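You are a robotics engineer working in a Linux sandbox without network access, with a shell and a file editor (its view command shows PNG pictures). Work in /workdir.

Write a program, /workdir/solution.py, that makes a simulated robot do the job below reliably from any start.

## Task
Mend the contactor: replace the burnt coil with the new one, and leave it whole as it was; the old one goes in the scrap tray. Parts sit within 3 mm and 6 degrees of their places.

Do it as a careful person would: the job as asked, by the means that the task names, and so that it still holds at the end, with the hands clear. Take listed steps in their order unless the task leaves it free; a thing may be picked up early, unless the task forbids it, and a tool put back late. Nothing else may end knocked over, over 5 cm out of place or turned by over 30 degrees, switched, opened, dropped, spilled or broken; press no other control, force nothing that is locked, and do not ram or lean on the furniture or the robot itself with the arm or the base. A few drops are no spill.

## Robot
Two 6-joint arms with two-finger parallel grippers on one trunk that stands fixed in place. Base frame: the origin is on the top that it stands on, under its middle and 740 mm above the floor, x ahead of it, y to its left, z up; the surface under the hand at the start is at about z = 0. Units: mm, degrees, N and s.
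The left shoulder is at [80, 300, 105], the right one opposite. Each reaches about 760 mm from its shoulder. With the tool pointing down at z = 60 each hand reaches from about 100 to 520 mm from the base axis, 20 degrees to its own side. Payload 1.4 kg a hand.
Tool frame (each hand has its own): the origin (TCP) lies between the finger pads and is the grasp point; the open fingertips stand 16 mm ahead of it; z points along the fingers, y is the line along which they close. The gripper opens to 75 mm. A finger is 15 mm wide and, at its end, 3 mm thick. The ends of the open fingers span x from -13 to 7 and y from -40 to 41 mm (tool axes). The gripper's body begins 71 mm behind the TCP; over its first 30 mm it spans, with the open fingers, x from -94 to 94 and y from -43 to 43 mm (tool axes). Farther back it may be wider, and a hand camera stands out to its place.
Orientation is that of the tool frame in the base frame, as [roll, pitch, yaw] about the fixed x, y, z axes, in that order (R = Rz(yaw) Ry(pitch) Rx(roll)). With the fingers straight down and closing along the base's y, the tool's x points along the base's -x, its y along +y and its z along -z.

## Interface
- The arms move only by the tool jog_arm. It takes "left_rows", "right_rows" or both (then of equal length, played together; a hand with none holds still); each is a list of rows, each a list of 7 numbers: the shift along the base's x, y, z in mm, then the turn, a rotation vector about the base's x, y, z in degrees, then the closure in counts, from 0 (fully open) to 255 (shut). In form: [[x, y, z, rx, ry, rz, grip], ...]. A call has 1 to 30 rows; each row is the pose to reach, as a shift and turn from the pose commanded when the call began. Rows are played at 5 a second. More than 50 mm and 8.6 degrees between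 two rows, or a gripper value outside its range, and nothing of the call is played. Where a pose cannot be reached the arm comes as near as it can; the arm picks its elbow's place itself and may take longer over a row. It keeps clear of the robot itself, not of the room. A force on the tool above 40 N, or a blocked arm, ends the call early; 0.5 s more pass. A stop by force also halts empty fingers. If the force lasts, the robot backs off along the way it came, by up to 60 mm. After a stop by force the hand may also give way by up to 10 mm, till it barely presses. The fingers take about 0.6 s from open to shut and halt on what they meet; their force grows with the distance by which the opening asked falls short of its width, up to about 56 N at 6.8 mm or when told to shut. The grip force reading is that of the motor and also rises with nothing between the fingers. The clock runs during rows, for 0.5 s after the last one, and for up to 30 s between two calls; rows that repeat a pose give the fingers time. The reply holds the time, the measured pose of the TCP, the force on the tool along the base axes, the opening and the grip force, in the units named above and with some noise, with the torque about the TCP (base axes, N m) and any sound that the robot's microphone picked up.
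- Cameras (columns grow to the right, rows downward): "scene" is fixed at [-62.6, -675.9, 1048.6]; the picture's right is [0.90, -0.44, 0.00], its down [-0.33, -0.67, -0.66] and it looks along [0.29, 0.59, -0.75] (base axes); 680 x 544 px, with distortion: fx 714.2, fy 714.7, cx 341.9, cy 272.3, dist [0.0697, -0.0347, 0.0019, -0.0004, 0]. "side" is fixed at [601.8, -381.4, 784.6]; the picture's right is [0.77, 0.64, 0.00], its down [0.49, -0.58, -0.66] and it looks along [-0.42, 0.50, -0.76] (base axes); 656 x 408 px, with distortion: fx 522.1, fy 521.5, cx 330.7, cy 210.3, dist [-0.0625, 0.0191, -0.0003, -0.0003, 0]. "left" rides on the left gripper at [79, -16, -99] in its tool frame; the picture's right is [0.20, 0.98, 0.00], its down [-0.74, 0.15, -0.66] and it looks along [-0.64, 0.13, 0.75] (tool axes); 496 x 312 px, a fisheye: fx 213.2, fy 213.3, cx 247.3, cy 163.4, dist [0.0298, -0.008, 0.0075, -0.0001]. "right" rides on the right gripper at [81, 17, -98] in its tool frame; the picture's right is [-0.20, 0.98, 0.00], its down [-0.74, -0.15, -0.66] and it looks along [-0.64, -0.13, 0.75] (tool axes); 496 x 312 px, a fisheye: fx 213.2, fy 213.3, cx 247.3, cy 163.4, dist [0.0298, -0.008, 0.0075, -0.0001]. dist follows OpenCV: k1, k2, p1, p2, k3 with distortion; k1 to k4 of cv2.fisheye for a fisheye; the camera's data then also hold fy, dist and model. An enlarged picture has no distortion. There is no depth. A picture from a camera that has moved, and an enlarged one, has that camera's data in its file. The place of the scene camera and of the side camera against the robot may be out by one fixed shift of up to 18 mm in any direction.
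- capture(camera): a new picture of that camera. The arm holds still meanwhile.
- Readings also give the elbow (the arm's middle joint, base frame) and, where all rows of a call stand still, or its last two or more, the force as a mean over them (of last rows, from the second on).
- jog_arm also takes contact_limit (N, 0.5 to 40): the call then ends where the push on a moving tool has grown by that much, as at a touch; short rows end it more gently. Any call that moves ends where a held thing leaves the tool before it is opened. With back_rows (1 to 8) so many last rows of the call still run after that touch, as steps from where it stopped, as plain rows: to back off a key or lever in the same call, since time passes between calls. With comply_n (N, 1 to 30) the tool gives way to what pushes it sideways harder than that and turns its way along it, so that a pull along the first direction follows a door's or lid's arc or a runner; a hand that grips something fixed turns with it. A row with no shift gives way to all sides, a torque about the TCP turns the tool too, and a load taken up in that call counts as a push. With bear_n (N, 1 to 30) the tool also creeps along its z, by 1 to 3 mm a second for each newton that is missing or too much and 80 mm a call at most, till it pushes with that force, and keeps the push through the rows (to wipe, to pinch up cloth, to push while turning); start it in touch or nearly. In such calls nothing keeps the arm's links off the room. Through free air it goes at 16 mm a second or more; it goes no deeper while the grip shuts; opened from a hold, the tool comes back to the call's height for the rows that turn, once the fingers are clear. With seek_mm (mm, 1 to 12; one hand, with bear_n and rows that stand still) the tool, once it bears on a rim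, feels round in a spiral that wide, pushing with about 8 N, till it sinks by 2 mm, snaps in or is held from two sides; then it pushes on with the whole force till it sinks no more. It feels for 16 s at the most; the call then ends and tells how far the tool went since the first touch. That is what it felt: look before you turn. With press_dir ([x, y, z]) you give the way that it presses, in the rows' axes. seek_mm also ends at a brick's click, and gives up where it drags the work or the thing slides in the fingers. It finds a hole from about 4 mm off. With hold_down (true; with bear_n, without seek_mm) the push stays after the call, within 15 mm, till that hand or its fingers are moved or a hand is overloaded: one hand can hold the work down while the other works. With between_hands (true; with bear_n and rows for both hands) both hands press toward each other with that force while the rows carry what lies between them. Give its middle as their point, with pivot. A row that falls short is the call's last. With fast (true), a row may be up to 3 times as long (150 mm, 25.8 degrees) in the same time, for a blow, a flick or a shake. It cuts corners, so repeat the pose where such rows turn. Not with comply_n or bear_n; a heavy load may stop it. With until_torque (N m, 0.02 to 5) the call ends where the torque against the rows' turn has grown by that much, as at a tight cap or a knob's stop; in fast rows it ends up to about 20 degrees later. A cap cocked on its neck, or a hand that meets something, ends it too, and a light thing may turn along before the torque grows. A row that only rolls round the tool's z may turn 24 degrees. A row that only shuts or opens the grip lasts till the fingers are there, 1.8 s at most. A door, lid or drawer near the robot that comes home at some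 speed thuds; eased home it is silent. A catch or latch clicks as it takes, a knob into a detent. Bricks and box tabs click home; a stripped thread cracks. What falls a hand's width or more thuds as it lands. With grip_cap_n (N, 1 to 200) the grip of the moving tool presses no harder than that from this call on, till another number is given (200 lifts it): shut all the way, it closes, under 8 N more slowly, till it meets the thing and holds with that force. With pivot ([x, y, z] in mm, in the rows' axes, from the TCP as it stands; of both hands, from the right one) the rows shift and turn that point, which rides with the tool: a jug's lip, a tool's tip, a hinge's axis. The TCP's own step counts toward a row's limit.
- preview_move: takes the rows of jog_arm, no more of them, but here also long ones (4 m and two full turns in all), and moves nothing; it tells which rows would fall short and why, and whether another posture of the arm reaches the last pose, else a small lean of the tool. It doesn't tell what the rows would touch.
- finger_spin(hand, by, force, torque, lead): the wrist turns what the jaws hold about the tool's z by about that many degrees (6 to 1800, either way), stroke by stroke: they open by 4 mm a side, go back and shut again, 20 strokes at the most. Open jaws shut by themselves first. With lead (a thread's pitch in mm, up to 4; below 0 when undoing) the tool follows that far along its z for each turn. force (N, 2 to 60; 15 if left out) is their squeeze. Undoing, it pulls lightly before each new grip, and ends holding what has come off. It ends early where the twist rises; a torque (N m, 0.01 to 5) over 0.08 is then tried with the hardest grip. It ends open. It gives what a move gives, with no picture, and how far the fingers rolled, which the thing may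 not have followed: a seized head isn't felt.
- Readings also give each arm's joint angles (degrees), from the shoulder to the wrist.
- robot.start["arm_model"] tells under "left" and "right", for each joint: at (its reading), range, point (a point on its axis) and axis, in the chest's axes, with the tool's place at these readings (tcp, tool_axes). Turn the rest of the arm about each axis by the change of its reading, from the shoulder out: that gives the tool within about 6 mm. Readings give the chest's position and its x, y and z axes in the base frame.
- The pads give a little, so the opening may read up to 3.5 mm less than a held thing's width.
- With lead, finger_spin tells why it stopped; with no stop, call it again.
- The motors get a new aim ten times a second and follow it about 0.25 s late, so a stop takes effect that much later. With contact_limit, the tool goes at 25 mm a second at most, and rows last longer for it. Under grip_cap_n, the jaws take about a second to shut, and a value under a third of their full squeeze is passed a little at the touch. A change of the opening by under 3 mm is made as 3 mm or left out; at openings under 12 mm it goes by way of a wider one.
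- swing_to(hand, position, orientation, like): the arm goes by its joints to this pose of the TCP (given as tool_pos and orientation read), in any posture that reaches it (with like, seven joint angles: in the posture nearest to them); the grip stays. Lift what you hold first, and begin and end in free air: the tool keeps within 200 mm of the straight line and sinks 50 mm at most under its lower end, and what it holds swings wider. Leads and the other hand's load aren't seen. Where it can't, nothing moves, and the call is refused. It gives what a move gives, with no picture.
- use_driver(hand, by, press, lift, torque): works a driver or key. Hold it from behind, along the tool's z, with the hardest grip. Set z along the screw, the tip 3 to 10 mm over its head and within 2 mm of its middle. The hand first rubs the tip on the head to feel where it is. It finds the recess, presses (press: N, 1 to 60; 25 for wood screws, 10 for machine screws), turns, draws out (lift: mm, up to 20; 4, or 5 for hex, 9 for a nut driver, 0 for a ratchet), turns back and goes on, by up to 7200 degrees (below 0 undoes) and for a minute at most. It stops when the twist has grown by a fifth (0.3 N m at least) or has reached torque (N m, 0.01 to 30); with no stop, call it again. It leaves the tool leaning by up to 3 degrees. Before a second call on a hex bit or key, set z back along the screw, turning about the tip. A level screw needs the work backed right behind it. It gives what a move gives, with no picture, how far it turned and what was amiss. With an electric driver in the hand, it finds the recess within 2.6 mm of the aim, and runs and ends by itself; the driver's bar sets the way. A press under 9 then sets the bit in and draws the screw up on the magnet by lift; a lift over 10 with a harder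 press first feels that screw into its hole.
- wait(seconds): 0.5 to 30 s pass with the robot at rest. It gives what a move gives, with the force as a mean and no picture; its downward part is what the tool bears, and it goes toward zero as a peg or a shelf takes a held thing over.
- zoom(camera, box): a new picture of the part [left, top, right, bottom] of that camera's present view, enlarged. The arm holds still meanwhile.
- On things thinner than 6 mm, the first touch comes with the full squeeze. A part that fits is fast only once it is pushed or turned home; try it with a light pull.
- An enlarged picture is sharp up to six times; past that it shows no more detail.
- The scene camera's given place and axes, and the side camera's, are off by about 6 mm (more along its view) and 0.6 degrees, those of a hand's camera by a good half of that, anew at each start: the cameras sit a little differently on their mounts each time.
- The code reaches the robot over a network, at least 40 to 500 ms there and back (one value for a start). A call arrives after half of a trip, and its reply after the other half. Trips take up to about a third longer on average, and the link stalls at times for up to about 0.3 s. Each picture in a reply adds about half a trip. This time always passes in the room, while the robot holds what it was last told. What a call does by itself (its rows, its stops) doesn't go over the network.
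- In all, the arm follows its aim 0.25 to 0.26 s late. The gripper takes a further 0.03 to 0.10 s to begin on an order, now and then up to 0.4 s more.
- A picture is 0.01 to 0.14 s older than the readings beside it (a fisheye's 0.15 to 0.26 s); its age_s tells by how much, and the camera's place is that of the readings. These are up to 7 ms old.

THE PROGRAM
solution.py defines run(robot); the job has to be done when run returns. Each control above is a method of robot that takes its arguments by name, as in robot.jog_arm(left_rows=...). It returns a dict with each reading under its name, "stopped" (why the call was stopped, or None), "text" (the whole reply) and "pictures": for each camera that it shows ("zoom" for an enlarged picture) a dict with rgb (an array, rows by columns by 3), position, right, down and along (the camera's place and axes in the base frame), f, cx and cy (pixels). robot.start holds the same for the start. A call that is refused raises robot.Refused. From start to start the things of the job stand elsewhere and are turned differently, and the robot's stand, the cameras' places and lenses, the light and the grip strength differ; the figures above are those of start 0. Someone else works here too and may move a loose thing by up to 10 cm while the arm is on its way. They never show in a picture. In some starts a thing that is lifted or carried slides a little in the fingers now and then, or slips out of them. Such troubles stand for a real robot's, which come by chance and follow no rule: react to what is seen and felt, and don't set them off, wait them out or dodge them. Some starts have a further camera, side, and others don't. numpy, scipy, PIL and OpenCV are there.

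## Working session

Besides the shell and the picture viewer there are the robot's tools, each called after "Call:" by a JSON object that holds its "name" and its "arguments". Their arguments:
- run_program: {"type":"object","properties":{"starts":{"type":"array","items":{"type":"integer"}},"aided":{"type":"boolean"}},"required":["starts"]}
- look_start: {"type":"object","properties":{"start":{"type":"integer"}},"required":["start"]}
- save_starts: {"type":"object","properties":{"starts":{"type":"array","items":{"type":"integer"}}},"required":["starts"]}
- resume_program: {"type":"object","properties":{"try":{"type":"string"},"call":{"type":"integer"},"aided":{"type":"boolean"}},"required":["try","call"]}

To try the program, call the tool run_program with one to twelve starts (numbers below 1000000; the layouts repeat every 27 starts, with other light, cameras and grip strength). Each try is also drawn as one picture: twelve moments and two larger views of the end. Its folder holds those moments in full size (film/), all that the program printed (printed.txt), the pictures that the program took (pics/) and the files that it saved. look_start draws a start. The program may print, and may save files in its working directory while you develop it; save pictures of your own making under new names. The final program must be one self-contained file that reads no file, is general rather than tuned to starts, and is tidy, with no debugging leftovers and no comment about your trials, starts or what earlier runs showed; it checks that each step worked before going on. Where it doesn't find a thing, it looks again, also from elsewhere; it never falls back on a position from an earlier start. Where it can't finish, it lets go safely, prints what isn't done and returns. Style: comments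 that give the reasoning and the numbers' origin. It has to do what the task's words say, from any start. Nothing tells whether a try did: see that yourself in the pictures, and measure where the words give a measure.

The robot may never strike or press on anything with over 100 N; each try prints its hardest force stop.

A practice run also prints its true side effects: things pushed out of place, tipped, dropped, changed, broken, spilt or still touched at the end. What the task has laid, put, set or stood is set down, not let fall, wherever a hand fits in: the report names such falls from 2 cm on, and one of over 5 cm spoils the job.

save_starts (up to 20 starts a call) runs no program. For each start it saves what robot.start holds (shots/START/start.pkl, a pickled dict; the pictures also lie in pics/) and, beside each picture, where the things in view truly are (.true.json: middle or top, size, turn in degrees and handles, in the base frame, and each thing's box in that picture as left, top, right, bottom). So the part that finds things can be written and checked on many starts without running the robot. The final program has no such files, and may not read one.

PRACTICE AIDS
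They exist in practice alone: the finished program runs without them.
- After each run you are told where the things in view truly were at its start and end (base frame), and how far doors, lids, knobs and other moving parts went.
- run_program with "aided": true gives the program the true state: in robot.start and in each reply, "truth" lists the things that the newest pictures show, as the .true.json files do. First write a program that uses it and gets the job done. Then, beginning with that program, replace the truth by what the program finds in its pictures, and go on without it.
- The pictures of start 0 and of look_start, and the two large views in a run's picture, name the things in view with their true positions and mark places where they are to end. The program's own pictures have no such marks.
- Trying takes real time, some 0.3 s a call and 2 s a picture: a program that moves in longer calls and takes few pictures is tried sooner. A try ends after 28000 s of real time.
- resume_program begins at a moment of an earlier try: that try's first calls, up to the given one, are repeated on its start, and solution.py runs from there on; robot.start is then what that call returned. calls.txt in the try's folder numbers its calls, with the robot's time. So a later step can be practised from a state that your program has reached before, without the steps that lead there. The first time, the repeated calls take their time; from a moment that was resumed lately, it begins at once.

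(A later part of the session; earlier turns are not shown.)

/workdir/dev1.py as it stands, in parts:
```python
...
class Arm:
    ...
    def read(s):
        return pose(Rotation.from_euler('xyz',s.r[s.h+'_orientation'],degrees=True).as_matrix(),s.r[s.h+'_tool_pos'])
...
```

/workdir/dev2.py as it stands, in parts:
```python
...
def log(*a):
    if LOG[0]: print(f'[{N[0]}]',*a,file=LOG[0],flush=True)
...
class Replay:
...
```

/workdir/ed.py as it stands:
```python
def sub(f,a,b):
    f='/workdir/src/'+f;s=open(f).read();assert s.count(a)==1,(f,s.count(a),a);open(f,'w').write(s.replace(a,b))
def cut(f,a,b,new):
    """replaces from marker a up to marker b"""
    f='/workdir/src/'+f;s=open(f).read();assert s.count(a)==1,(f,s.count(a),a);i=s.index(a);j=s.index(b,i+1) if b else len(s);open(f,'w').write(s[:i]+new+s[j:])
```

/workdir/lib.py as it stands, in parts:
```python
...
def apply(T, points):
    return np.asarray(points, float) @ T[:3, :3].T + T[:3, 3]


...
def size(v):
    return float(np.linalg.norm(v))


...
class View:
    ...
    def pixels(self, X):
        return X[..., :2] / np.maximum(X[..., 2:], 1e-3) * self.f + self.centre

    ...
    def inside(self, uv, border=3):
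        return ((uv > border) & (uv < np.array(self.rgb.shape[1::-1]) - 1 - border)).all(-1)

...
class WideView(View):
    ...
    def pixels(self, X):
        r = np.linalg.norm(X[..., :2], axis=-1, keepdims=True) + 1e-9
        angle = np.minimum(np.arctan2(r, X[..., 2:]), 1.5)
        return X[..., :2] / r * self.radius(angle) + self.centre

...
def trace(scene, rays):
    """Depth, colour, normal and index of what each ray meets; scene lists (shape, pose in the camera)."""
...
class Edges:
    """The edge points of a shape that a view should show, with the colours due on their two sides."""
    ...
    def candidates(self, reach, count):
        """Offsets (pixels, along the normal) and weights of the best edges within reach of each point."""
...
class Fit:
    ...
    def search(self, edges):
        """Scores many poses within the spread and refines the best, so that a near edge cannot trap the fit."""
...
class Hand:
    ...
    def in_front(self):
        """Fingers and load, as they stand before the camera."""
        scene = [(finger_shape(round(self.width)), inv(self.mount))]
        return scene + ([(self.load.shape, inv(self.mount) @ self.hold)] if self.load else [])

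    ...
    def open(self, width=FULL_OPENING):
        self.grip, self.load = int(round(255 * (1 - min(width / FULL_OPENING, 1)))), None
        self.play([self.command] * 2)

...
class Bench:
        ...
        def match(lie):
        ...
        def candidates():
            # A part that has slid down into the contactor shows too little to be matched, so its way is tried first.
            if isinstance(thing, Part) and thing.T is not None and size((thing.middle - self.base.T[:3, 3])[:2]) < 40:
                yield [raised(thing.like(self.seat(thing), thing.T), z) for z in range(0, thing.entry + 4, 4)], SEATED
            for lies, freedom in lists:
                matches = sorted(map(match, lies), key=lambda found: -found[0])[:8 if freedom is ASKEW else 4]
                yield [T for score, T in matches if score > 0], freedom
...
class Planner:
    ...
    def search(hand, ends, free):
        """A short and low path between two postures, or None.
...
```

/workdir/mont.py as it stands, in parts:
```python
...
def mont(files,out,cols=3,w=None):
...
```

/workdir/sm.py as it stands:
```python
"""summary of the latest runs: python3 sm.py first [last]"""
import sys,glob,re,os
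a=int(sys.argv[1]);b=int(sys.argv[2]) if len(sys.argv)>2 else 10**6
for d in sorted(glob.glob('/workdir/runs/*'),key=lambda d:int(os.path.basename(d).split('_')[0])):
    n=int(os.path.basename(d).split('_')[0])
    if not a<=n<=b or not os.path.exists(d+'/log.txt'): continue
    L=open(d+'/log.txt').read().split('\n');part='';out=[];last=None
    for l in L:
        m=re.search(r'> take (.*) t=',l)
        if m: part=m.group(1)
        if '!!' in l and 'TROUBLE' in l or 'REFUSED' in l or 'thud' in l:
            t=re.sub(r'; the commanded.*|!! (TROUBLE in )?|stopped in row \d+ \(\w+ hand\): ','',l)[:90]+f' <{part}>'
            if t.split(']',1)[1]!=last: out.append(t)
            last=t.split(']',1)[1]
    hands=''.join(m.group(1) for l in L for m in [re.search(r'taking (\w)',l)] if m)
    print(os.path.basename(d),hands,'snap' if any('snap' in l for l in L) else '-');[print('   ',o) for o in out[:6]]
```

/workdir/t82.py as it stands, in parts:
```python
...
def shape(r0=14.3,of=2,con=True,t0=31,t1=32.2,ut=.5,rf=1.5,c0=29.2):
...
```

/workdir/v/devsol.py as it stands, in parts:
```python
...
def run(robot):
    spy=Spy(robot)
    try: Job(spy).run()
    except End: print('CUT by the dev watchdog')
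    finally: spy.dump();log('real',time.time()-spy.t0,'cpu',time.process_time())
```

```bash
cd /workdir && grep "> take\|> put\|> find\|leaving" runs/039_start138/log.txt | cut -c1-150; python3 - <<'EOF'
from ed import *
import re
s=open('dev2.py').read()
if 'coil_reversed' not in s:
    s+='''
_cr=Bench.coil_reversed
def cr(self,hand):
    z=hand.zoom;keep=[]
    hand.zoom=lambda p:keep.append(z(p)) or keep[0]
    r=_cr(self,hand);del hand.zoom
    view=keep[0];T=inv(view.T)@self.new.T;facing=-T[:3,2]@T[:3,3]/size(T[:3,3])
    X=apply(T,[(x,y,28*(facing>0)) for x in (-2,0,2) for y in (-20.3,20.3)])
    scene=hand.in_front()+[(shape,inv(view.T)@place) for shape,place in self.scene(but=self.new)]
    uv=view.pixels(X[trace(scene,X/X[:,2:])[0]>X[:,2]])
    red,_,blue=view.smooth[tuple(np.rint(uv[view.inside(uv)]).astype(int).T[::-1])].T
    log(f'  reversed {r} facing {facing:.2f} ratio {(blue/(red+1)).round(2)}');return r
Bench.coil_reversed=cr
'''
    open('dev2.py','w').write(s)
EOF
```

```text
[31] > find scrap tray t=76.1
[40] > find new coil t=101.6
[45] > take cover table t=115.7
[62] > put left table t=147.7
[62]   leaving table [334. 148.   0.   0.   0. -30.] q=[ 30.   5. 113.  45.  90.  -0.] hold=[ -5.5  -0.2  60.8   0.  -14.9  -0.4]
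[78] > take carrier table t=170.6
[89] > put right table t=198.6
[89]   leaving table [ 334. -164.    0.    0.    0.   30.] q=[ 28.   6. 117.  42.  90.  -2.] hold=[ -4.1  -0.   37.8  -0.9 -10.5  -0.5]
[105] > take spring table t=220.2
[115] > put right table t=239.8
[115]   leaving table [238. 100.   0.   0.   0.  30.] q=[67. 32. 84. 44. 91.  5.] hold=[ -5.7  -3.2  24.8   4.4 -14.3  31. ]
[132] > take burnt coil tray t=261.2
[145] > put right tray t=286.7
[145]   leaving table [ 334. -524.    0.    0.    0.  -30.] q=[-41.  12. 113.  35.  89. -11.] hold=[ -5.2   0.1  24.4  -0.8 -14.9  -0. ]
[163] > take burnt coil tray t=318.3
[182] > put right tray t=347.9
[182]   leaving tray [ 253. -315.    6.    0.    0.   90.] q=[ -3.  16. 116.  68.  91.  -2.] hold=[  0.    0.4  28.3  19.3  20.7 -88.2]
[198] > take new coil seat t=374.7
[213] > put left seat t=403.2
[213]   leaving table [334. 388.   0.   0.   0.  30.] q=[-18.  29.  94.  69.  89.  11.] hold=[-2.4 -0.  27.7  0.2 14.7 -0.1]
[229] > take new coil seat t=425.6
[243] > put left seat t=443.9
[243]   leaving seat [297. -18.  20.   0.   0.   1.] q=[51. 31. 82. 61. 94. 52.] hold=[-4.3 -0.  24.5 -0.5 -4.6 -0.2]
[273] > take spring seat t=488.7
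[288] > put right seat t=526.6
[288]   leaving seat [297. -18.  48.   0.   0.   1.] q=[ 51.  14. 100.  47.  92.  11.] hold=[ -4.6  -3.7  21.9   5.4 -14.1  39.9]
[305] > take carrier seat t=553.5
[316] > put right seat t=571.9
[316]   leaving seat [297. -18.  54.   0.   0.   1.] q=[49. 21. 84. 66. 95. 48.] hold=[-4.  -0.1 37.9 -0.4 -5.6 -0.7]
[339] > take cover seat t=601.5
[359] > put left seat t=639.1
[359]   leaving seat [297. -18.  24.   0.   0.   1.] q=[ 54.  24.  83.  61. 102.  54.] hold=[ -5.2  -0.   59.1  -0.1 -14.3  -0.5]
```

Call:
{"name": "run_program", "arguments": {"starts": [145,146,147,148,149,150,151,152,153,154,162,163]}}

```text
start 145: the program ran to its end; ended at 1377 s after 806 calls; force stops 0; side effects: none; picture: runs/041_start145/film.png
truly, at the start (base frame, mm): new coil middle [200.0, 164.0, 16.0], turned 39.0 degrees; contactor cover middle [350.0, 130.0, 69.0], turned -90.0 degrees; scrap tray top [312.0, -106.0, 3.0], turned -123.0 degrees; green coil middle [200.0, -330.0, 25.0], turned 9.0 degrees; scrap tray middle [312.0, -106.0, 18.0], turned -123.0 degrees; leaflet middle [598.0, 149.0, 133.0], turned -84.0 degrees
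truly, at the end (base frame, mm): new coil middle [350.0, 131.0, 36.0], turned -90.0 degrees; return spring middle [377.0, 7.0, 10.0], turned -151.0 degrees; contact carrier middle [359.0, 479.0, 25.0], turned -61.0 degrees; contactor cover middle [169.0, 419.0, 28.0], turned -53.0 degrees; burnt coil middle [312.0, -107.0, 20.0], turned -2.0 degrees; scrap tray top [312.0, -106.0, 3.0], turned -123.0 degrees; green coil middle [200.0, -330.0, 25.0], turned 9.0 degrees; scrap tray middle [312.0, -106.0, 18.0], turned -123.0 degrees
Giving up (something is in the hand's way). Not done: spring into its seat, carrier into its seat, cover into its seat.

start 146: the program ran to its end; ended at 674 s after 368 calls; force stops 0; side effects: none; picture: runs/041_start146/film.png
truly, at the start (base frame, mm): new coil middle [270.0, 220.0, 16.0], turned 146.0 degrees; contactor cover middle [300.0, -20.0, 69.0], turned -90.0 degrees; scrap tray top [358.0, -297.0, 3.0], turned -118.0 degrees; scrap tray middle [358.0, -297.0, 18.0], turned -118.0 degrees; leaflet middle [563.0, 49.0, 133.0], turned -95.0 degrees; green coil middle [150.0, -480.0, 25.0], turned 9.0 degrees
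truly, at the end (base frame, mm): new coil middle [301.0, -19.0, 36.0], turned 90.0 degrees; return spring middle [301.0, -19.0, 58.0], turned -109.0 degrees; contact carrier middle [301.0, -20.0, 79.0], turned -90.0 degrees; contactor cover middle [300.0, -20.0, 69.0], turned -90.0 degrees; burnt coil middle [356.0, -298.0, 20.0], turned -90.0 degrees; scrap tray top [358.0, -297.0, 3.0], turned -118.0 degrees; green coil middle [150.0, -480.0, 25.0], turned 9.0 degrees; scrap tray middle [358.0, -297.0, 18.0], turned -118.0 degrees
The contactor is mended, and the burnt coil is in the scrap tray.

start 147: the program ran to its end; ended at 655 s after 370 calls; force stops 0; side effects: none; picture: runs/041_start147/film.png
truly, at the start (base frame, mm): new coil middle [324.0, 111.0, 16.0], turned 159.0 degrees; contactor cover middle [300.0, -20.0, 69.0], turned -90.0 degrees; scrap tray top [243.0, -325.0, 3.0], turned -105.0 degrees; scrap tray middle [243.0, -325.0, 18.0], turned -105.0 degrees; leaflet middle [541.0, -9.0, 133.0], turned -92.0 degrees; green coil middle [150.0, -480.0, 25.0], turned 9.0 degrees
truly, at the end (base frame, mm): new coil middle [301.0, -19.0, 36.0], turned 90.0 degrees; contact carrier middle [301.0, -21.0, 79.0], turned -90.0 degrees; contactor cover middle [300.0, -20.0, 69.0], turned -90.0 degrees; burnt coil middle [241.0, -325.0, 20.0], turned -179.0 degrees; scrap tray top [244.0, -326.0, 3.0], turned -106.0 degrees; green coil middle [150.0, -480.0, 25.0], turned 9.0 degrees; scrap tray middle [244.0, -326.0, 18.0], turned -106.0 degrees
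The contactor is mended, and the burnt coil is in the scrap tray.

start 148: the program ran to its end; ended at 633 s after 373 calls; force stops 0; side effects: none; picture: runs/041_start148/film.png
truly, at the start (base frame, mm): new coil middle [437.0, 80.0, 16.0], turned 6.0 degrees; contactor cover middle [350.0, 80.0, 69.0], turned -90.0 degrees; scrap tray top [298.0, -142.0, 3.0], turned -67.0 degrees; scrap tray middle [298.0, -142.0, 18.0], turned -67.0 degrees; green coil middle [200.0, -380.0, 25.0], turned 9.0 degrees; leaflet middle [615.0, 168.0, 133.0], turned -91.0 degrees
truly, at the end (base frame, mm): new coil middle [351.0, 79.0, 36.0], turned -90.0 degrees; contactor cover middle [350.0, 80.0, 69.0], turned -90.0 degrees; burnt coil middle [296.0, -142.0, 20.0], turned -149.0 degrees; scrap tray top [298.0, -142.0, 3.0], turned -67.0 degrees; green coil middle [200.0, -380.0, 25.0], turned 9.0 degrees; scrap tray middle [298.0, -142.0, 18.0], turned -67.0 degrees
The contactor is mended, and the burnt coil is in the scrap tray.

start 149: the program ran to its end; ended at 736 s after 341 calls; force stops 0; side effects: none; picture: runs/041_start149/film.png
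truly, at the start (base frame, mm): new coil middle [324.0, 183.0, 16.0], turned -94.0 degrees; contactor cover middle [350.0, 30.0, 69.0], turned -90.0 degrees; scrap tray top [279.0, -242.0, 3.0], turned -80.0 degrees; scrap tray middle [279.0, -242.0, 18.0], turned -80.0 degrees; leaflet middle [584.0, 129.0, 133.0], turned -104.0 degrees; green coil middle [200.0, -430.0, 25.0], turned 9.0 degrees
truly, at the end (base frame, mm): new coil middle [351.0, 31.0, 36.0], turned -90.0 degrees; return spring middle [351.0, 30.0, 58.0], turned -92.0 degrees; contact carrier middle [351.0, 30.0, 79.0], turned -90.0 degrees; contactor cover middle [350.0, 30.0, 69.0], turned -90.0 degrees; burnt coil middle [279.0, -245.0, 20.0], turned -151.0 degrees; scrap tray top [279.0, -242.0, 3.0], turned -80.0 degrees; green coil middle [200.0, -430.0, 25.0], turned 9.0 degrees; scrap tray middle [279.0, -242.0, 18.0], turned -80.0 degrees
The contactor is mended, and the burnt coil is in the scrap tray.

start 150: the program ran to its end; ended at 1168 s after 528 calls; force stops 0; side effects: none; picture: runs/041_start150/film.png
truly, at the start (base frame, mm): new coil middle [273.0, 35.0, 16.0], turned 122.0 degrees; contactor cover middle [350.0, -70.0, 69.0], turned -90.0 degrees; scrap tray top [317.0, -212.0, 3.0], turned -88.0 degrees; scrap tray middle [317.0, -212.0, 18.0], turned -88.0 degrees; leaflet middle [589.0, -162.0, 133.0], turned -86.0 degrees; green coil middle [200.0, -530.0, 25.0], turned 9.0 degrees
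truly, at the end (base frame, mm): new coil middle [351.0, -69.0, 36.0], turned 90.0 degrees; contactor cover middle [350.0, -70.0, 69.0], turned -90.0 degrees; burnt coil middle [315.0, -213.0, 20.0], turned 31.0 degrees; scrap tray top [317.0, -212.0, 3.0], turned -88.0 degrees; green coil middle [200.0, -530.0, 25.0], turned 9.0 degrees; scrap tray middle [317.0, -212.0, 18.0], turned -88.0 degrees
The contactor is mended, and the burnt coil is in the scrap tray.

start 151: the program ran to its end; ended at 712 s after 354 calls; force stops 0; side effects: none; picture: runs/041_start151/film.png
truly, at the start (base frame, mm): new coil middle [357.0, 138.0, 16.0], turned -105.0 degrees; contactor cover middle [350.0, -20.0, 69.0], turned -90.0 degrees; scrap tray top [464.0, -321.0, 3.0], turned -126.0 degrees; scrap tray middle [464.0, -321.0, 18.0], turned -126.0 degrees; leaflet middle [540.0, 108.0, 133.0], turned -85.0 degrees; green coil middle [200.0, -480.0, 25.0], turned 9.0 degrees
truly, at the end (base frame, mm): new coil middle [351.0, -19.0, 36.0], turned -90.0 degrees; contactor cover middle [350.0, -20.0, 69.0], turned -89.0 degrees; burnt coil middle [464.0, -321.0, 20.0], turned -89.0 degrees; scrap tray top [464.0, -321.0, 3.0], turned -126.0 degrees; green coil middle [200.0, -480.0, 25.0], turned 9.0 degrees; scrap tray middle [464.0, -321.0, 18.0], turned -126.0 degrees
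The contactor is mended, and the burnt coil is in the scrap tray.

start 152: the program ran to its end; ended at 608 s after 345 calls; force stops 0; side effects: none; picture: runs/041_start152/film.png
truly, at the start (base frame, mm): new coil middle [322.0, 100.0, 16.0], turned 112.0 degrees; contactor cover middle [350.0, -20.0, 69.0], turned -90.0 degrees; scrap tray top [311.0, -299.0, 3.0], turned -69.0 degrees; scrap tray middle [311.0, -299.0, 18.0], turned -69.0 degrees; leaflet middle [532.0, 43.0, 133.0], turned -93.0 degrees; green coil middle [200.0, -480.0, 25.0], turned 9.0 degrees
truly, at the end (base frame, mm): new coil middle [351.0, -21.0, 36.0], turned 90.0 degrees; return spring middle [351.0, -21.0, 58.0], turned -93.0 degrees; contact carrier middle [350.0, -21.0, 79.0], turned -91.0 degrees; contactor cover middle [350.0, -20.0, 69.0], turned -90.0 degrees; burnt coil middle [308.0, -298.0, 20.0], turned -89.0 degrees; scrap tray top [311.0, -299.0, 3.0], turned -69.0 degrees; green coil middle [200.0, -480.0, 25.0], turned 9.0 degrees; scrap tray middle [311.0, -299.0, 18.0], turned -69.0 degrees
The contactor is mended, and the burnt coil is in the scrap tray.

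start 153: the program ran to its end; ended at 692 s after 355 calls; force stops 0; side effects: none; picture: runs/041_start153/film.png
truly, at the start (base frame, mm): new coil middle [369.0, 79.0, 16.0], turned -155.0 degrees; contactor cover middle [350.0, -20.0, 69.0], turned -90.0 degrees; scrap tray top [312.0, -243.0, 3.0], turned -56.0 degrees; scrap tray middle [312.0, -243.0, 18.0], turned -56.0 degrees; leaflet middle [606.0, -134.0, 133.0], turned -92.0 degrees; green coil middle [200.0, -480.0, 25.0], turned 9.0 degrees
truly, at the end (base frame, mm): new coil middle [351.0, -19.0, 36.0], turned -90.0 degrees; return spring middle [352.0, -19.0, 58.0], turned -90.0 degrees; contact carrier middle [350.0, -19.0, 79.0], turned -90.0 degrees; contactor cover middle [350.0, -20.0, 69.0], turned -90.0 degrees; burnt coil middle [310.0, -241.0, 20.0], turned -62.0 degrees; scrap tray top [312.0, -243.0, 3.0], turned -56.0 degrees; green coil middle [200.0, -480.0, 25.0], turned 9.0 degrees; scrap tray middle [312.0, -243.0, 18.0], turned -56.0 degrees
The contactor is mended, and the burnt coil is in the scrap tray.

start 154: the program ran to its end; ended at 704 s after 400 calls; force stops 0; side effects: none; picture: runs/041_start154/film.png
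truly, at the start (base frame, mm): new coil middle [221.0, 170.0, 16.0], turned -17.0 degrees; contactor cover middle [300.0, 80.0, 69.0], turned -90.0 degrees; scrap tray top [339.0, -93.0, 3.0], turned -74.0 degrees; scrap tray middle [339.0, -93.0, 18.0], turned -74.0 degrees; green coil middle [150.0, -380.0, 25.0], turned 9.0 degrees; leaflet middle [526.0, 46.0, 133.0], turned -91.0 degrees
truly, at the end (base frame, mm): new coil middle [301.0, 79.0, 36.0], turned -90.0 degrees; contactor cover middle [300.0, 80.0, 69.0], turned -90.0 degrees; green coil middle [150.0, -380.0, 25.0], turned 9.0 degrees
The contactor is mended, and the burnt coil is in the scrap tray.

start 162: the program ran to its end; ended at 595 s after 355 calls; force stops 0; side effects: none; picture: runs/041_start162/film.png
truly, at the start (base frame, mm): new coil middle [371.0, 173.0, 16.0], turned 78.0 degrees; contactor cover middle [300.0, 80.0, 69.0], turned -90.0 degrees; scrap tray top [285.0, -127.0, 3.0], turned -109.0 degrees; scrap tray middle [285.0, -127.0, 18.0], turned -109.0 degrees; leaflet middle [567.0, 107.0, 133.0], turned -88.0 degrees; green coil middle [150.0, -380.0, 25.0], turned 9.0 degrees
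truly, at the end (base frame, mm): new coil middle [301.0, 79.0, 36.0], turned 90.0 degrees; contactor cover middle [300.0, 80.0, 69.0], turned -90.0 degrees; burnt coil middle [283.0, -124.0, 20.0], turned -149.0 degrees; scrap tray top [285.0, -127.0, 3.0], turned -109.0 degrees; green coil middle [150.0, -380.0, 25.0], turned 9.0 degrees; scrap tray middle [285.0, -127.0, 18.0], turned -109.0 degrees
The contactor is mended, and the burnt coil is in the scrap tray.

start 163: the program ran to its end; ended at 649 s after 346 calls; force stops 0; side effects: none; picture: runs/041_start163/film.png
truly, at the start (base frame, mm): new coil middle [133.0, -31.0, 16.0], turned 52.0 degrees; contactor cover middle [250.0, -20.0, 69.0], turned -90.0 degrees; scrap tray top [269.0, -176.0, 3.0], turned -88.0 degrees; scrap tray middle [269.0, -176.0, 18.0], turned -88.0 degrees; leaflet middle [485.0, -103.0, 133.0], turned -88.0 degrees; green coil middle [100.0, -480.0, 25.0], turned 9.0 degrees
truly, at the end (base frame, mm): new coil middle [250.0, -19.0, 36.0], turned -90.0 degrees; return spring middle [250.0, -19.0, 58.0], turned -88.0 degrees; contact carrier middle [249.0, -19.0, 79.0], turned -90.0 degrees; contactor cover middle [250.0, -20.0, 69.0], turned -90.0 degrees; burnt coil middle [267.0, -176.0, 20.0], turned -61.0 degrees; scrap tray top [269.0, -176.0, 3.0], turned -88.0 degrees; green coil middle [100.0, -480.0, 25.0], turned 9.0 degrees; scrap tray middle [269.0, -176.0, 18.0], turned -88.0 degrees
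The contactor is mended, and the burnt coil is in the scrap tray.
```

```bash
cd /workdir; python3 sm.py 41; grep -h "reversed" runs/041*/log.txt; grep "> take\|> put\|> find\|leaving\|TROUBLE\|> shove\|!! jog" runs/041_start145/log.txt | cut -c1-170
```

```text
041_start162 lllllllll snap
041_start163 llrrrrlll snap
041_start152 rrlrllrr snap
041_start150 rrrrrrrlrrr snap
    [166] put: the burnt coil does not get clear <burnt coil tray>
041_start149 llrllrll snap
041_start146 lrrrrrrl snap
041_start145 lllllllllrlllrrrlrlllllllll -
    [122] nudge: something is in the hand's way <spring table>
    [149] take: the fingers met something beside the spring <spring table>
    [170] steer: the work is not seen <spring table>
    [191] nudge: something is in the hand's way <spring table>
    [256] take: the fingers did not close on the burnt coil <burnt coil tray>
    [487] insert: the new coil stops short of its seat <new coil seat>
041_start148 lllllrlll snap
041_start147 rlrrrrrlr snap
041_start154 llllrlllll snap
    [316] carry: the held thing left the tool <cover seat>
041_start153 lrrrrlrrl snap
    [96] straight: the held thing left the tool <carrier table>
041_start151 rrrrlrrr snap
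[362]   reversed False facing 0.59 ratio [0.43 0.45 0.43 0.44 0.33 0.35]
[412]   reversed False facing 0.85 ratio [0.25 0.24 0.26 0.25 0.24 0.25]
[585]   reversed False facing 0.62 ratio [0.41 0.45 0.41 0.45 0.39 0.42]
[172]   reversed False facing 0.63 ratio [0.3  0.27 0.33 0.32 0.33 0.32]
[202]   reversed False facing 0.73 ratio [0.31 0.29 0.31 0.29 0.31 0.29]
[183]   reversed False facing 0.76 ratio [0.94 0.95 0.95]
[216]   reversed False facing 0.69 ratio [0.28 0.32 0.29 0.32 0.28 0.32]
[180]   reversed False facing 0.84 ratio [0.23 0.28 0.23 0.28 0.22 0.28]
[270]   reversed False facing 0.75 ratio [0.3  0.33 0.3  0.33 0.3  0.33]
[182]   reversed False facing 0.73 ratio [0.27 0.26 0.27 0.25 0.27 0.25]
[174]   reversed False facing 0.79 ratio [0.29 0.31 0.29 0.31 0.29 0.31]
[193]   reversed False facing 0.75 ratio [0.29 0.32 0.28 0.32 0.28 0.31]
[174]   reversed False facing 0.63 ratio [0.4  0.34 0.39 0.34 0.35 0.32]
[167]   reversed False facing 0.91 ratio [0.21 0.2  0.21 0.21 0.21 0.22]
[200]   reversed False facing 0.78 ratio [0.28 0.28 0.28 0.28 0.29 0.28]
[178]   reversed False facing 0.78 ratio [0.29 0.3  0.3  0.31 0.3  0.31]
[32] > find scrap tray t=75.5
[43] > find new coil t=103.8
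[49] > take cover table t=119.4
[64] !! jog_arm None ['heard: pop']
[66] > put left table t=148.2
[66]   leaving table [334. 340.   0.   0.   0.   0.] q=[ -8.   2. 118.  47.  86.  -9.] hold=[ -6.   -4.5  61.7   0.  -11.2  -0.5]
[81] > take carrier table t=169.3
[94] > put left table t=188.3
[94]   leaving table [358. 484.   0.   0.   0.  30.] q=[-31.  17. 107.  40.  89.  -1.] hold=[ -5.7  -4.8  35.3   1.3 -14.9   0.6]
[110] > take spring table t=212.6
[122] !! TROUBLE in nudge: something is in the hand's way
[124] > take spring table t=239.0
[142] !! TROUBLE in nudge: something is in the hand's way
[144] > take spring table t=272.4
[149] !! TROUBLE in take: the fingers met something beside the spring
[151] > take spring table t=287.4
[156] !! TROUBLE in take: the fingers met something beside the spring
[158] > take spring table t=299.2
[170] !! TROUBLE in steer: the work is not seen
[172] > find spring t=328.0
[177] > take spring table t=328.0
[191] !! TROUBLE in nudge: something is in the hand's way
[193] > take spring table t=382.1
[212] !! TROUBLE in nudge: something is in the hand's way
[214] > take spring table t=419.2
[228] > put right table t=454.7
[228]   leaving table [382.   4.   0.   0.   0. -60.] q=[ 51.  18. 116.   8. 116.  27.] hold=[ -2.4  -5.9  20.3  28.4 -38.9  70.5]
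[245] > take burnt coil tray t=477.3
[256] !! TROUBLE in take: the fingers did not close on the burnt coil
[259] > take burnt coil tray t=510.8
[278] !! TROUBLE in take: the fingers did not close on the burnt coil
[281] > take burnt coil tray t=540.3
[288] !! TROUBLE in take: the fingers did not close on the burnt coil
[291] > take burnt coil tray t=555.6
[304] > put right table t=586.8
[304]   leaving table [190. -20.   0.   0.   0. 150.] q=[ 54.  15. 112.  59.  57. -98.] hold=[ -6.2   0.3  23.6  -0.3 -35.   -0.4]
[322] > take burnt coil tray t=619.8
[342] > put right tray t=646.5
[342]   leaving tray [ 319. -110.    6.    0.    0.   90.] q=[ 33.  21. 101.  59.  90.  33.] hold=[  0.2   4.1  25.4   0.2   1.2 -90.6]
[357] > take new coil seat t=668.8
[385] > put right seat t=707.7
[385]   leaving seat [ 354.  131.   20.   -0.   -0. -179.] q=[ 62.  47.  58.  56. 120.  54.] hold=[   5.2   -0.2   22.2  -53.4    0.8 -171.8]
[388] > put right seat t=717.7
[388]   leaving table [166.  28.   0.   0.   0. -60.] q=[ 66.   9. 118.  35.  67. -50.] hold=[  5.7  -0.3  27.1  46.8  -1.5 173.3]
[405] > take new coil seat t=744.7
[419] > put left seat t=778.7
[419]   leaving seat [354. 131.  20.   0.   0.   1.] q=[ 27.  20. 101.  53.  90.  26.] hold=[-4.1  0.4 26.7 -0.1 -5.6 -1.4]
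[487] !! TROUBLE in insert: the new coil stops short of its seat
[489] > put left seat t=860.5
[489]   leaving seat [354. 131.  20.   0.   0.   1.] q=[ 27.  20. 100.  54.  90.  27.] hold=[-3.8 -4.2 26.4 -0.  -5.4 -1. ]
[561] !! TROUBLE in insert: the new coil stops short of its seat
[563] > put left table t=939.7
[563]   leaving table [166.  28.   0.   0.   0. -30.] q=[ 65.  11. 116.  47.  91.  35.] hold=[-3.8 -4.4 26.5  0.4 -5.3 -0.6]
[579] > take new coil seat t=960.3
[614] > put right seat t=1017.0
[614]   leaving seat [ 354.  131.   20.   -0.   -0. -179.] q=[ 60.  50.  53.  61. 114.  54.] hold=[   4.1   -0.1   21.8  -45.2   -1.  -174.2]
[654] > take spring seat t=1077.5
[676] !! TROUBLE in nudge: something is in the hand's way
[678] > take spring seat t=1130.2
[692] !! TROUBLE in nudge: something is in the hand's way
[694] > take spring seat t=1156.2
[707] !! TROUBLE in nudge: something is in the hand's way
[709] > take spring seat t=1183.5
[719] !! TROUBLE in nudge: something is in the hand's way
[721] > take spring seat t=1205.2
[740] !! TROUBLE in nudge: something is in the hand's way
[742] > take spring seat t=1242.5
[758] !! TROUBLE in nudge: something is in the hand's way
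[760] > take spring seat t=1278.8
[771] !! TROUBLE in nudge: something is in the hand's way
[773] > take spring seat t=1306.0
[789] !! TROUBLE in nudge: something is in the hand's way
[791] > take spring seat t=1338.1
[802] !! TROUBLE in nudge: something is in the hand's way
```

```bash
cd /workdir && awk -F'[][]' '$2<=124' runs/041_start145/log.txt | grep -v "fit SPRING\|route" | cut -c1-170 | head -150
```

```text
[2]     fit fingers q=0.39 n=247 f=405 d=[-3.9 -3.2 -1.8 -0.1 -0.1  0. ]
[6]     fit fingers q=0.64 n=248 f=435 d=[-0.  -2.8 -0.6  1.1 -0.1 -0. ]
[8] > survey  t=20.2
[11]     fit WHOLE q=0.95 n=1556 f=294 d=[-11.1   0.3  -4.9  -1.6  -0.1   1.2]
[11]     fit WHOLE q=0.95 n=1556 f=294 d=[-10.9   1.3  -4.9  -1.6   0.1 -13.8]
[11]     fit WHOLE q=0.95 n=1556 f=294 d=[-18.6   5.7  -4.9  -1.6  -0.3  16.2]
[11]     fit WHOLE q=0.83 n=1330 f=294 d=[ 3.6 -4.7 -4.   1.8  0.1  1.2]
[12]     fit WHOLE q=0.91 n=1554 f=840 d=[-0.9  1.3  1.3 -0.1 -0.  -0. ]
[12]     fit WHOLE q=0.91 n=1554 f=840 d=[ 0.  0.  0. -0. -0. -0.]
[17]     fit WHOLE q=0.86 n=1689 f=397 d=[-15.   -3.1  -9.4  -0.9   2.2   1.4]
[17]     fit WHOLE q=0.85 n=1689 f=397 d=[-15.6  -1.1  -9.4  -0.5   2.3 -13.5]
[17]     fit WHOLE q=0.86 n=1690 f=397 d=[-13.9  -4.9  -9.5  -1.2   2.1  16.4]
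[17]     fit WHOLE q=0.47 n=2015 f=397 d=[-17.1  -6.7  -6.8  -0.3  -3.1  21.3]
[18]     fit WHOLE q=0.88 n=1698 f=668 d=[-0.8 -0.9  0.6  0.1  0.1  0.1]
[18]     fit WHOLE q=0.88 n=1699 f=668 d=[-0.  -0.1  0.   0.  -0.  -0. ]
[21]     fit BASE q=0.99 n=701 f=827 d=[ 2.1 -1.1 -2.3 -0.4 -0.2  0.2]
[24]     fit BASE q=0.86 n=761 f=1011 d=[-6.9 -3.6  1.9 -1.3  0.8 -0.3]
[28]     fit BASE q=0.96 n=698 f=710 d=[ 2.   5.9 -3.4 -0.4 -0.3 -0. ]
[31]     fit BASE q=0.93 n=726 f=709 d=[ 6.3  0.1  5.5  0.9 -1.2  0. ]
[32] > find scrap tray t=75.5
[36]     fit BASE q=0.89 n=697 f=836 d=[ -2.  -10.   -2.5  -0.5   0.3  -0.3]
[36] > pick_out left scrap tray    t=89.8
[41]     fit BASE q=0.98 n=698 f=716 d=[ 1.   0.1 -0.2  0.1 -0.1 -0.1]
[41] > pick_out right scrap tray    t=103.8
[42]     fit TRAY q=1.00 n=506 f=606 d=[-3.   1.3  2.3 -0.3 -0.1 -1. ]
[42]     fit TRAY q=1.00 n=506 f=606 d=[ 3.  -1.3  2.3  0.3  0.1 -1.1]
[42]     fit TRAY q=1.00 n=506 f=606 d=[ 0.3 -2.7  2.3 -0.3 -0.1 13.9]
[42]     fit TRAY q=1.00 n=506 f=606 d=[-0.3  2.7  2.3  0.3  0.1 13.9]
[43]     fit TRAY q=1.00 n=506 f=770 d=[ 0.  -0.1  0.2 -0.   0.1  0. ]
[43]     fit TRAY q=1.00 n=506 f=770 d=[-0. -0.  0. -0.  0.  0.]
[43] > find new coil t=103.8
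[47]     fit BASE q=0.91 n=758 f=852 d=[ 0.6  0.5 -0.5 -0.1 -0.1  0.2]
[47] > pick_out left new coil    t=119.4
[48]     fit NEW_COIL q=0.96 n=688 f=656 d=[ 1.8 -1.2  2.9  0.3 -0.1 -5.1]
[48]     fit NEW_COIL q=0.97 n=688 f=656 d=[-1.8  1.2  2.9 -0.2  0.1 -5.1]
[48]     fit NEW_COIL q=0.96 n=689 f=656 d=[ 2.  -0.7  2.9  0.3 -0.1  9.9]
[48]     fit NEW_COIL q=0.96 n=689 f=656 d=[-2.1  0.7  2.9 -0.3  0.1  9.9]
[49]     fit NEW_COIL q=0.93 n=682 f=1005 d=[-0.4  0.2  0.9  0.2  0.2  0.1]
[49]     fit NEW_COIL q=0.94 n=682 f=1005 d=[-0.1  0.   0.1  0.   0.   0. ]
[49] > take cover table t=119.4
[49]   taking left cover q=[28. 15. 98. 58. 92. 29.] grasp=[ -5.   0.  60.   0. -10.   0.] w=56 (60, 95, 75)
[49]   in seat cover True [ 0.  0.  0.  0.  0. -0.]
[52]     fit BASE q=0.98 n=589 f=495 d=[ 1.1  2.3  0.1  0.1 -0.7 -0. ]
[52]     fit COVER q=0.99 n=590 f=495 d=[-0.2  0.1  0.4 -0.2  0.3  0. ]
[53]     gap 0.28 -0.44
[54]   straight l to [348.7 130.8 144.7] short [-0.1  1.   3.2 -0.1 -0.6 -0.1] F [-1.1 -0.1  0.1] w 75.0
[55]   straight l to [348.7 130.8  86.7] short [ 0.2  1.9 -0.  -0.2  0.1  0.2] F [ 2.2 -1.1  1. ] w 75.0
[55] > steer left cover    t=132.7
[56]     fit BASE q=0.97 n=558 f=361 d=[ 2.1  1.8  0.4  0.  -0.3  0.2]
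[56]     fit COVER q=0.99 n=620 f=361 d=[-0.2 -0.   0.1 -0.1  0.4 -0. ]
[56]     gap 4.24 1.69
[58]   nudge z 84.8 short [ 1.   1.5 -1.5 -1.1  0.7  0.3] F [ 0.2 -0.3  0.5] fr [-1.  -0.8  0.7  0.4]
[59]     fit BASE q=0.97 n=600 f=362 d=[-0.4 -0.7 -0.1  0.  -0.  -0.2]
[59]     fit COVER q=0.98 n=620 f=362 d=[0.  0.1 0.  0.1 0.  0. ]
[59]     gap 0.66 1.43
[60]   shut w 55.6
[61]   straight l to [349.  126.7  93.2] short [-0.1 -0.2  6.7  0.2 -0.1 -0.1] F [-0.6 -0.1 -3.7] w 55.6
[62]   bear [0. 0. 6.] z 87.0 lean 0.8 F [-1.   0.2 -6.9] M [0.01, -0.18, 0.0]
[63]   bear [0. 0. 9.] z 87.6 lean 0.8 F [ -1.1   0.9 -10.2] M [-0.05, -0.11, -0.11]
[64] !! jog_arm None ['heard: pop']
[64]   bear [ 0.  0. 12.] z 106.2 lean 1.7 F [-2.   1.8 -3.3] M [-0.01, 0.01, 0.0]
[65]   straight l to [349.  126.7 181.2] short [ 0.3 -0.3  1.2 -0.3 -0.2  0. ] F [-0.2  1.  -2.3] w 55.6
[66]     fit COVER q=0.99 n=565 f=371 d=[ 0.5  0.4 -0.1  0.2  0.4  0.2]
[66]     fit BASE q=0.98 n=753 f=371 d=[-2.5 -0.9 -0.1 -0.1  0.3 -0.1]
[66] > put left table t=148.2
[66]   lacking 0
[66]   leaving table [334. 340.   0.   0.   0.   0.] q=[ -8.   2. 118.  47.  86.  -9.] hold=[ -6.   -4.5  61.7   0.  -11.2  -0.5]
[68]     fit COVER q=0.99 n=565 f=518 d=[ 0.1 -0.   0.1  0.  -0.1 -0.1]
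[69]   carry True
[70]     fit COVER q=0.98 n=565 f=518 d=[-0. -0.  0. -0. -0. -0.]
[71] > set_down left  t=156.6
[72]   straight l to [328.1 335.6  69.6] short [ 1.5  0.8  2.1  0.  -0.5  0.1] F [-0.4  0.5 -0.9] w 55.6
[78]   lower 25.0 held=True z 2.8 F [-1.8 -0.8 -2. ]
[80]   rise to 124.6 got 125.9 slack 24.6
[81]     fit COVER q=0.99 n=590 f=663 d=[-0.8 -0.6 -1.1  0.2 -1.4 -0.2]
[81] > take carrier table t=169.3
[81]   taking left carrier q=[ 29.  10. 103.  53.  95.  29.] grasp=[ -5.   0.  36.   0. -15.   0.] w=40 (45, 30, 60)
[81]   in seat carrier True [ 0.  0.  0.  0.  0. -0.]
[84]     fit BASE q=0.96 n=901 f=527 d=[ 3.5  0.   1.3 -0.2 -0.2  0.2]
[84]     fit CARRIER q=0.91 n=323 f=527 d=[-0.1  0.1 -0.3  0.1  1.1  0.2]
[84]     gap 0.25 0.30
[85]   straight l to [348.8 130.6 134.6] short [-1.2 -0.7  0.3  0.1  0.2 -0.1] F [-0.9 -0.4 -0.1] w 59.5
[86]   straight l to [348.8 130.6  91.6] short [ 0.9  1.7 -1.9  0.2  0.2 -0.1] F [-0.5  0.4 -1.1] w 59.5
[86] > steer left carrier    t=178.4
[87]     fit BASE q=0.98 n=935 f=413 d=[-0.1 -0.3 -0.1  0.   0.  -0.1]
[87]     fit CARRIER q=0.91 n=340 f=413 d=[-0.4 -0.   0.4 -0.1  0.2  0.2]
[87]     gap 1.40 3.73
[89]   nudge z 89.9 short [-0.3  0.1  0.4 -0.4 -0.1 -0.4] F [ 2.9 -1.4  0.9] fr [-1.2 -0.5  0.8  0.3]
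[90]     fit BASE q=0.99 n=894 f=405 d=[ 0.2  0.7  0.   0.  -0.   0.1]
[90]     fit CARRIER q=0.90 n=351 f=405 d=[ 0.1  0.1 -0.   0.1 -0.2 -0.2]
[90]     gap 1.09 -0.36
[91]   shut w 39.6
[92]   straight l to [349.6 127.5  96.6] short [ 1.1 -0.1  2.5  0.  -0.2 -0.1] F [-1.   0.5 -2.6] w 39.6
[93]   straight l to [349.6 127.5 119.6] short [ 2.5 -0.7  3.2 -0.2 -0.4  0. ] F [-1.1  0.  -1.9] w 39.6
[94]     fit CARRIER q=0.88 n=394 f=410 d=[ 1.3  0.6  0.1 -1.7  0.1 -0.5]
[94]     fit BASE q=0.95 n=993 f=410 d=[-0.3 -0.7 -0.  -0.   0.  -0.1]
[94] > put left table t=188.3
[94]   lacking 0
[94]   leaving table [358. 484.   0.   0.   0.  30.] q=[-31.  17. 107.  40.  89.  -1.] hold=[ -5.7  -4.8  35.3   1.3 -14.9   0.6]
[97]     fit CARRIER q=0.74 n=379 f=532 d=[ 0.8  0.1 -0.1  0.1 -0.7  0.1]
[98]   carry True
[99]     fit CARRIER q=0.82 n=353 f=534 d=[-0.7  0.2  0.2  0.3  0.4  0.3]
[100] > set_down left  t=200.6
[101]   straight l to [355.5 477.   43.2] short [ 1.  -0.5  1.7  0.1 -0.2 -0.2] F [-0.6  0.1 -0.7] w 39.6
[107]   lower 25.0 held=True z 2.7 F [-0.1  0.1 -1. ]
[109]   rise to 83.1 got 84.5 slack 32.9
[110]     fit CARRIER q=0.85 n=342 f=642 d=[-0.3 -0.2 -0.8 -0.1 -0.5 -0. ]
[110] > take spring table t=212.6
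[110]   taking left spring q=[ 29.  11. 106.  46.  87.  -0.] grasp=[ -5.   3.  22.  -4. -15. -30.] w=30 (30, 25, 50)
[110]   in seat spring True [ 0.  0.  0.  0.  0. -0.]
[113]     fit BASE q=0.92 n=1250 f=489 d=[-0.8 -0.8  0.3  0.2  0.3  0. ]
[113]     gap 0.64 -0.21
[114]   straight l to [348.8 134.2  99.9] short [ 0.3 -0.6 -0.6  0.   0.2  0.1] F [-0.7 -0.1  0.3] w 49.6
[115]   straight l to [348.8 134.2  71.9] short [-0.7  1.1 -4.   0.   0.2  0.1] F [-0.4 -0.3  0.2] w 49.6
[115] > steer left spring    t=224.4
[116]     fit BASE q=0.93 n=1256 f=429 d=[-0.3 -0.4 -0.1 -0.   0.  -0.1]
[116]     gap 0.17 6.27
[120]   nudge z 69.5 short [-0.3 -0.4 -4.5  0.1  0.6  0. ] F [-5.7  1.9  3.8] fr [-0.3 -0.3  2.1  1.1]
[121]     fit BASE q=0.94 n=1263 f=423 d=[ 0.4  0.9 -0.4  0.   0.1  0.1]
[121]     gap 0.38 4.93
[122] !! TROUBLE in nudge: something is in the hand's way
[122] > recover  t=235.8
[124]   rise to 100.5 got 104.1 slack 30.3
[124] > take spring table t=239.0
[124]   taking left spring q=[ 29.  11. 106.  50.  97.  43.] grasp=[ -5.  -1.  22.   2. -15.  15.] w=30 (30, 25, 50)
[124]   in seat spring True [ 0.5  0.5 -0.2 -0.6 -0.5  0. ]
```

```bash
cd /workdir && python3 - <<'EOF'
import glob,re,os
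rows=[]
for d in sorted(glob.glob('runs/0[34]*')):
    if int(os.path.basename(d)[:3])<32 or not os.path.exists(d+'/log.txt'): continue
    L=open(d+'/log.txt').read().split('\n')
    F=[(int(m.group(1)),float(m.group(2))) for l in L for m in [re.match(r'\[(\d+)\] +fit fingers q=([\d.]+)',l)] if m]
    off={};hand=None;part=None
    for l in L:
        m=re.search(r'taking (\w+) (.*?) q=.*grasp=\[(.*?)\]',l)
        if m: hand,part=m.group(1),m.group(2);g=[float(x) for x in m.group(3).split()]
        m=re.search(r'leaving .* hold=\[(.*)\]',l)
        if m and part in('cover','carrier','burnt coil','new coil'):
            h=[float(x) for x in m.group(1).split()]
            if abs(h[5])<5: off.setdefault(hand,[]).append(h[1])
    import numpy as np
    rows.append((os.path.basename(d),F,{k:round(float(np.median(v)),1) for k,v in off.items()}))
for r in rows:
    if min(q for _,q in r[1])<.55 or max(map(abs,r[2].values()),default=0)>.7: print(*r)
print(len(rows),np.percentile([q for r in rows for _,q in r[1]],[1,5,10,25,50,75]))
EOF
cat > t87.py <<'EOF'
from rq import *
KEEP[0]=True;rb=Replay(sys.argv[1],until=8);j=Job(rb)
try: j.run()
except End: pass
ims=[]
for f in FITS:
    im=f['view'].rgb[:,:,::-1].copy();s=700/im.shape[0];im=cv2.resize(im,None,fx=s,fy=s)
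    e=Edges(f['view'],f['shape'],f['T'],[]);o,w=e.candidates(4,3);hit=(w*np.exp(-.5*(o/.9)**2)).max(1)>.15
    for u,h in zip(e.uv,hit): cv2.circle(im,tuple(np.rint(u*s).astype(int)),1,(0,255,0) if h else (0,0,255),-1)
    cv2.putText(im,f"{f['call']} {f['q']:.2f}",(4,16),0,.55,(0,0,255),2);ims.append(im[:700,:700])
mont(ims,'v/a.png',2)
EOF
python3 t87.py runs/041_start145
```

```text
032_start54 [(2, 0.66), (6, 0.52)] {}
032_start55 [(2, 0.8), (6, 0.5)] {}
032_start56 [(2, 0.55), (6, 0.48)] {}
034_start64 [(2, 0.48), (6, 0.67)] {}
034_start69 [(2, 0.28), (4, 0.34), (6, 0.33), (9, 0.4)] {}
035_start81 [(2, 0.85), (6, 0.51)] {}
036_start109 [(2, 0.83), (6, 0.52)] {}
037_start123 [(2, 0.92), (6, 0.41)] {'right': 0.0, 'left': -0.2}
037_start127 [(2, 0.74), (6, 0.58)] {'left': 0.0, 'right': -5.6}
037_start137 [(2, 0.7), (6, 0.51)] {'left': -0.2}
039_start123 [(2, 0.92), (6, 0.47)] {'left': -0.2, 'right': -2.6}
041_start145 [(2, 0.39), (6, 0.64)] {'left': -4.4, 'right': 0.3}
041_start148 [(2, 0.75), (6, 0.54)] {'left': 0.0, 'right': 0.3}
041_start150 [(2, 0.96), (6, 0.43)] {'right': 0.5}
041_start162 [(2, 0.64), (6, 0.53)] {'left': -0.4}
041_start163 [(2, 0.84), (6, 0.53)] {'left': -0.1, 'right': 0.2}
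79 [0.3359 0.4795 0.53   0.66   0.76   0.8425]
```

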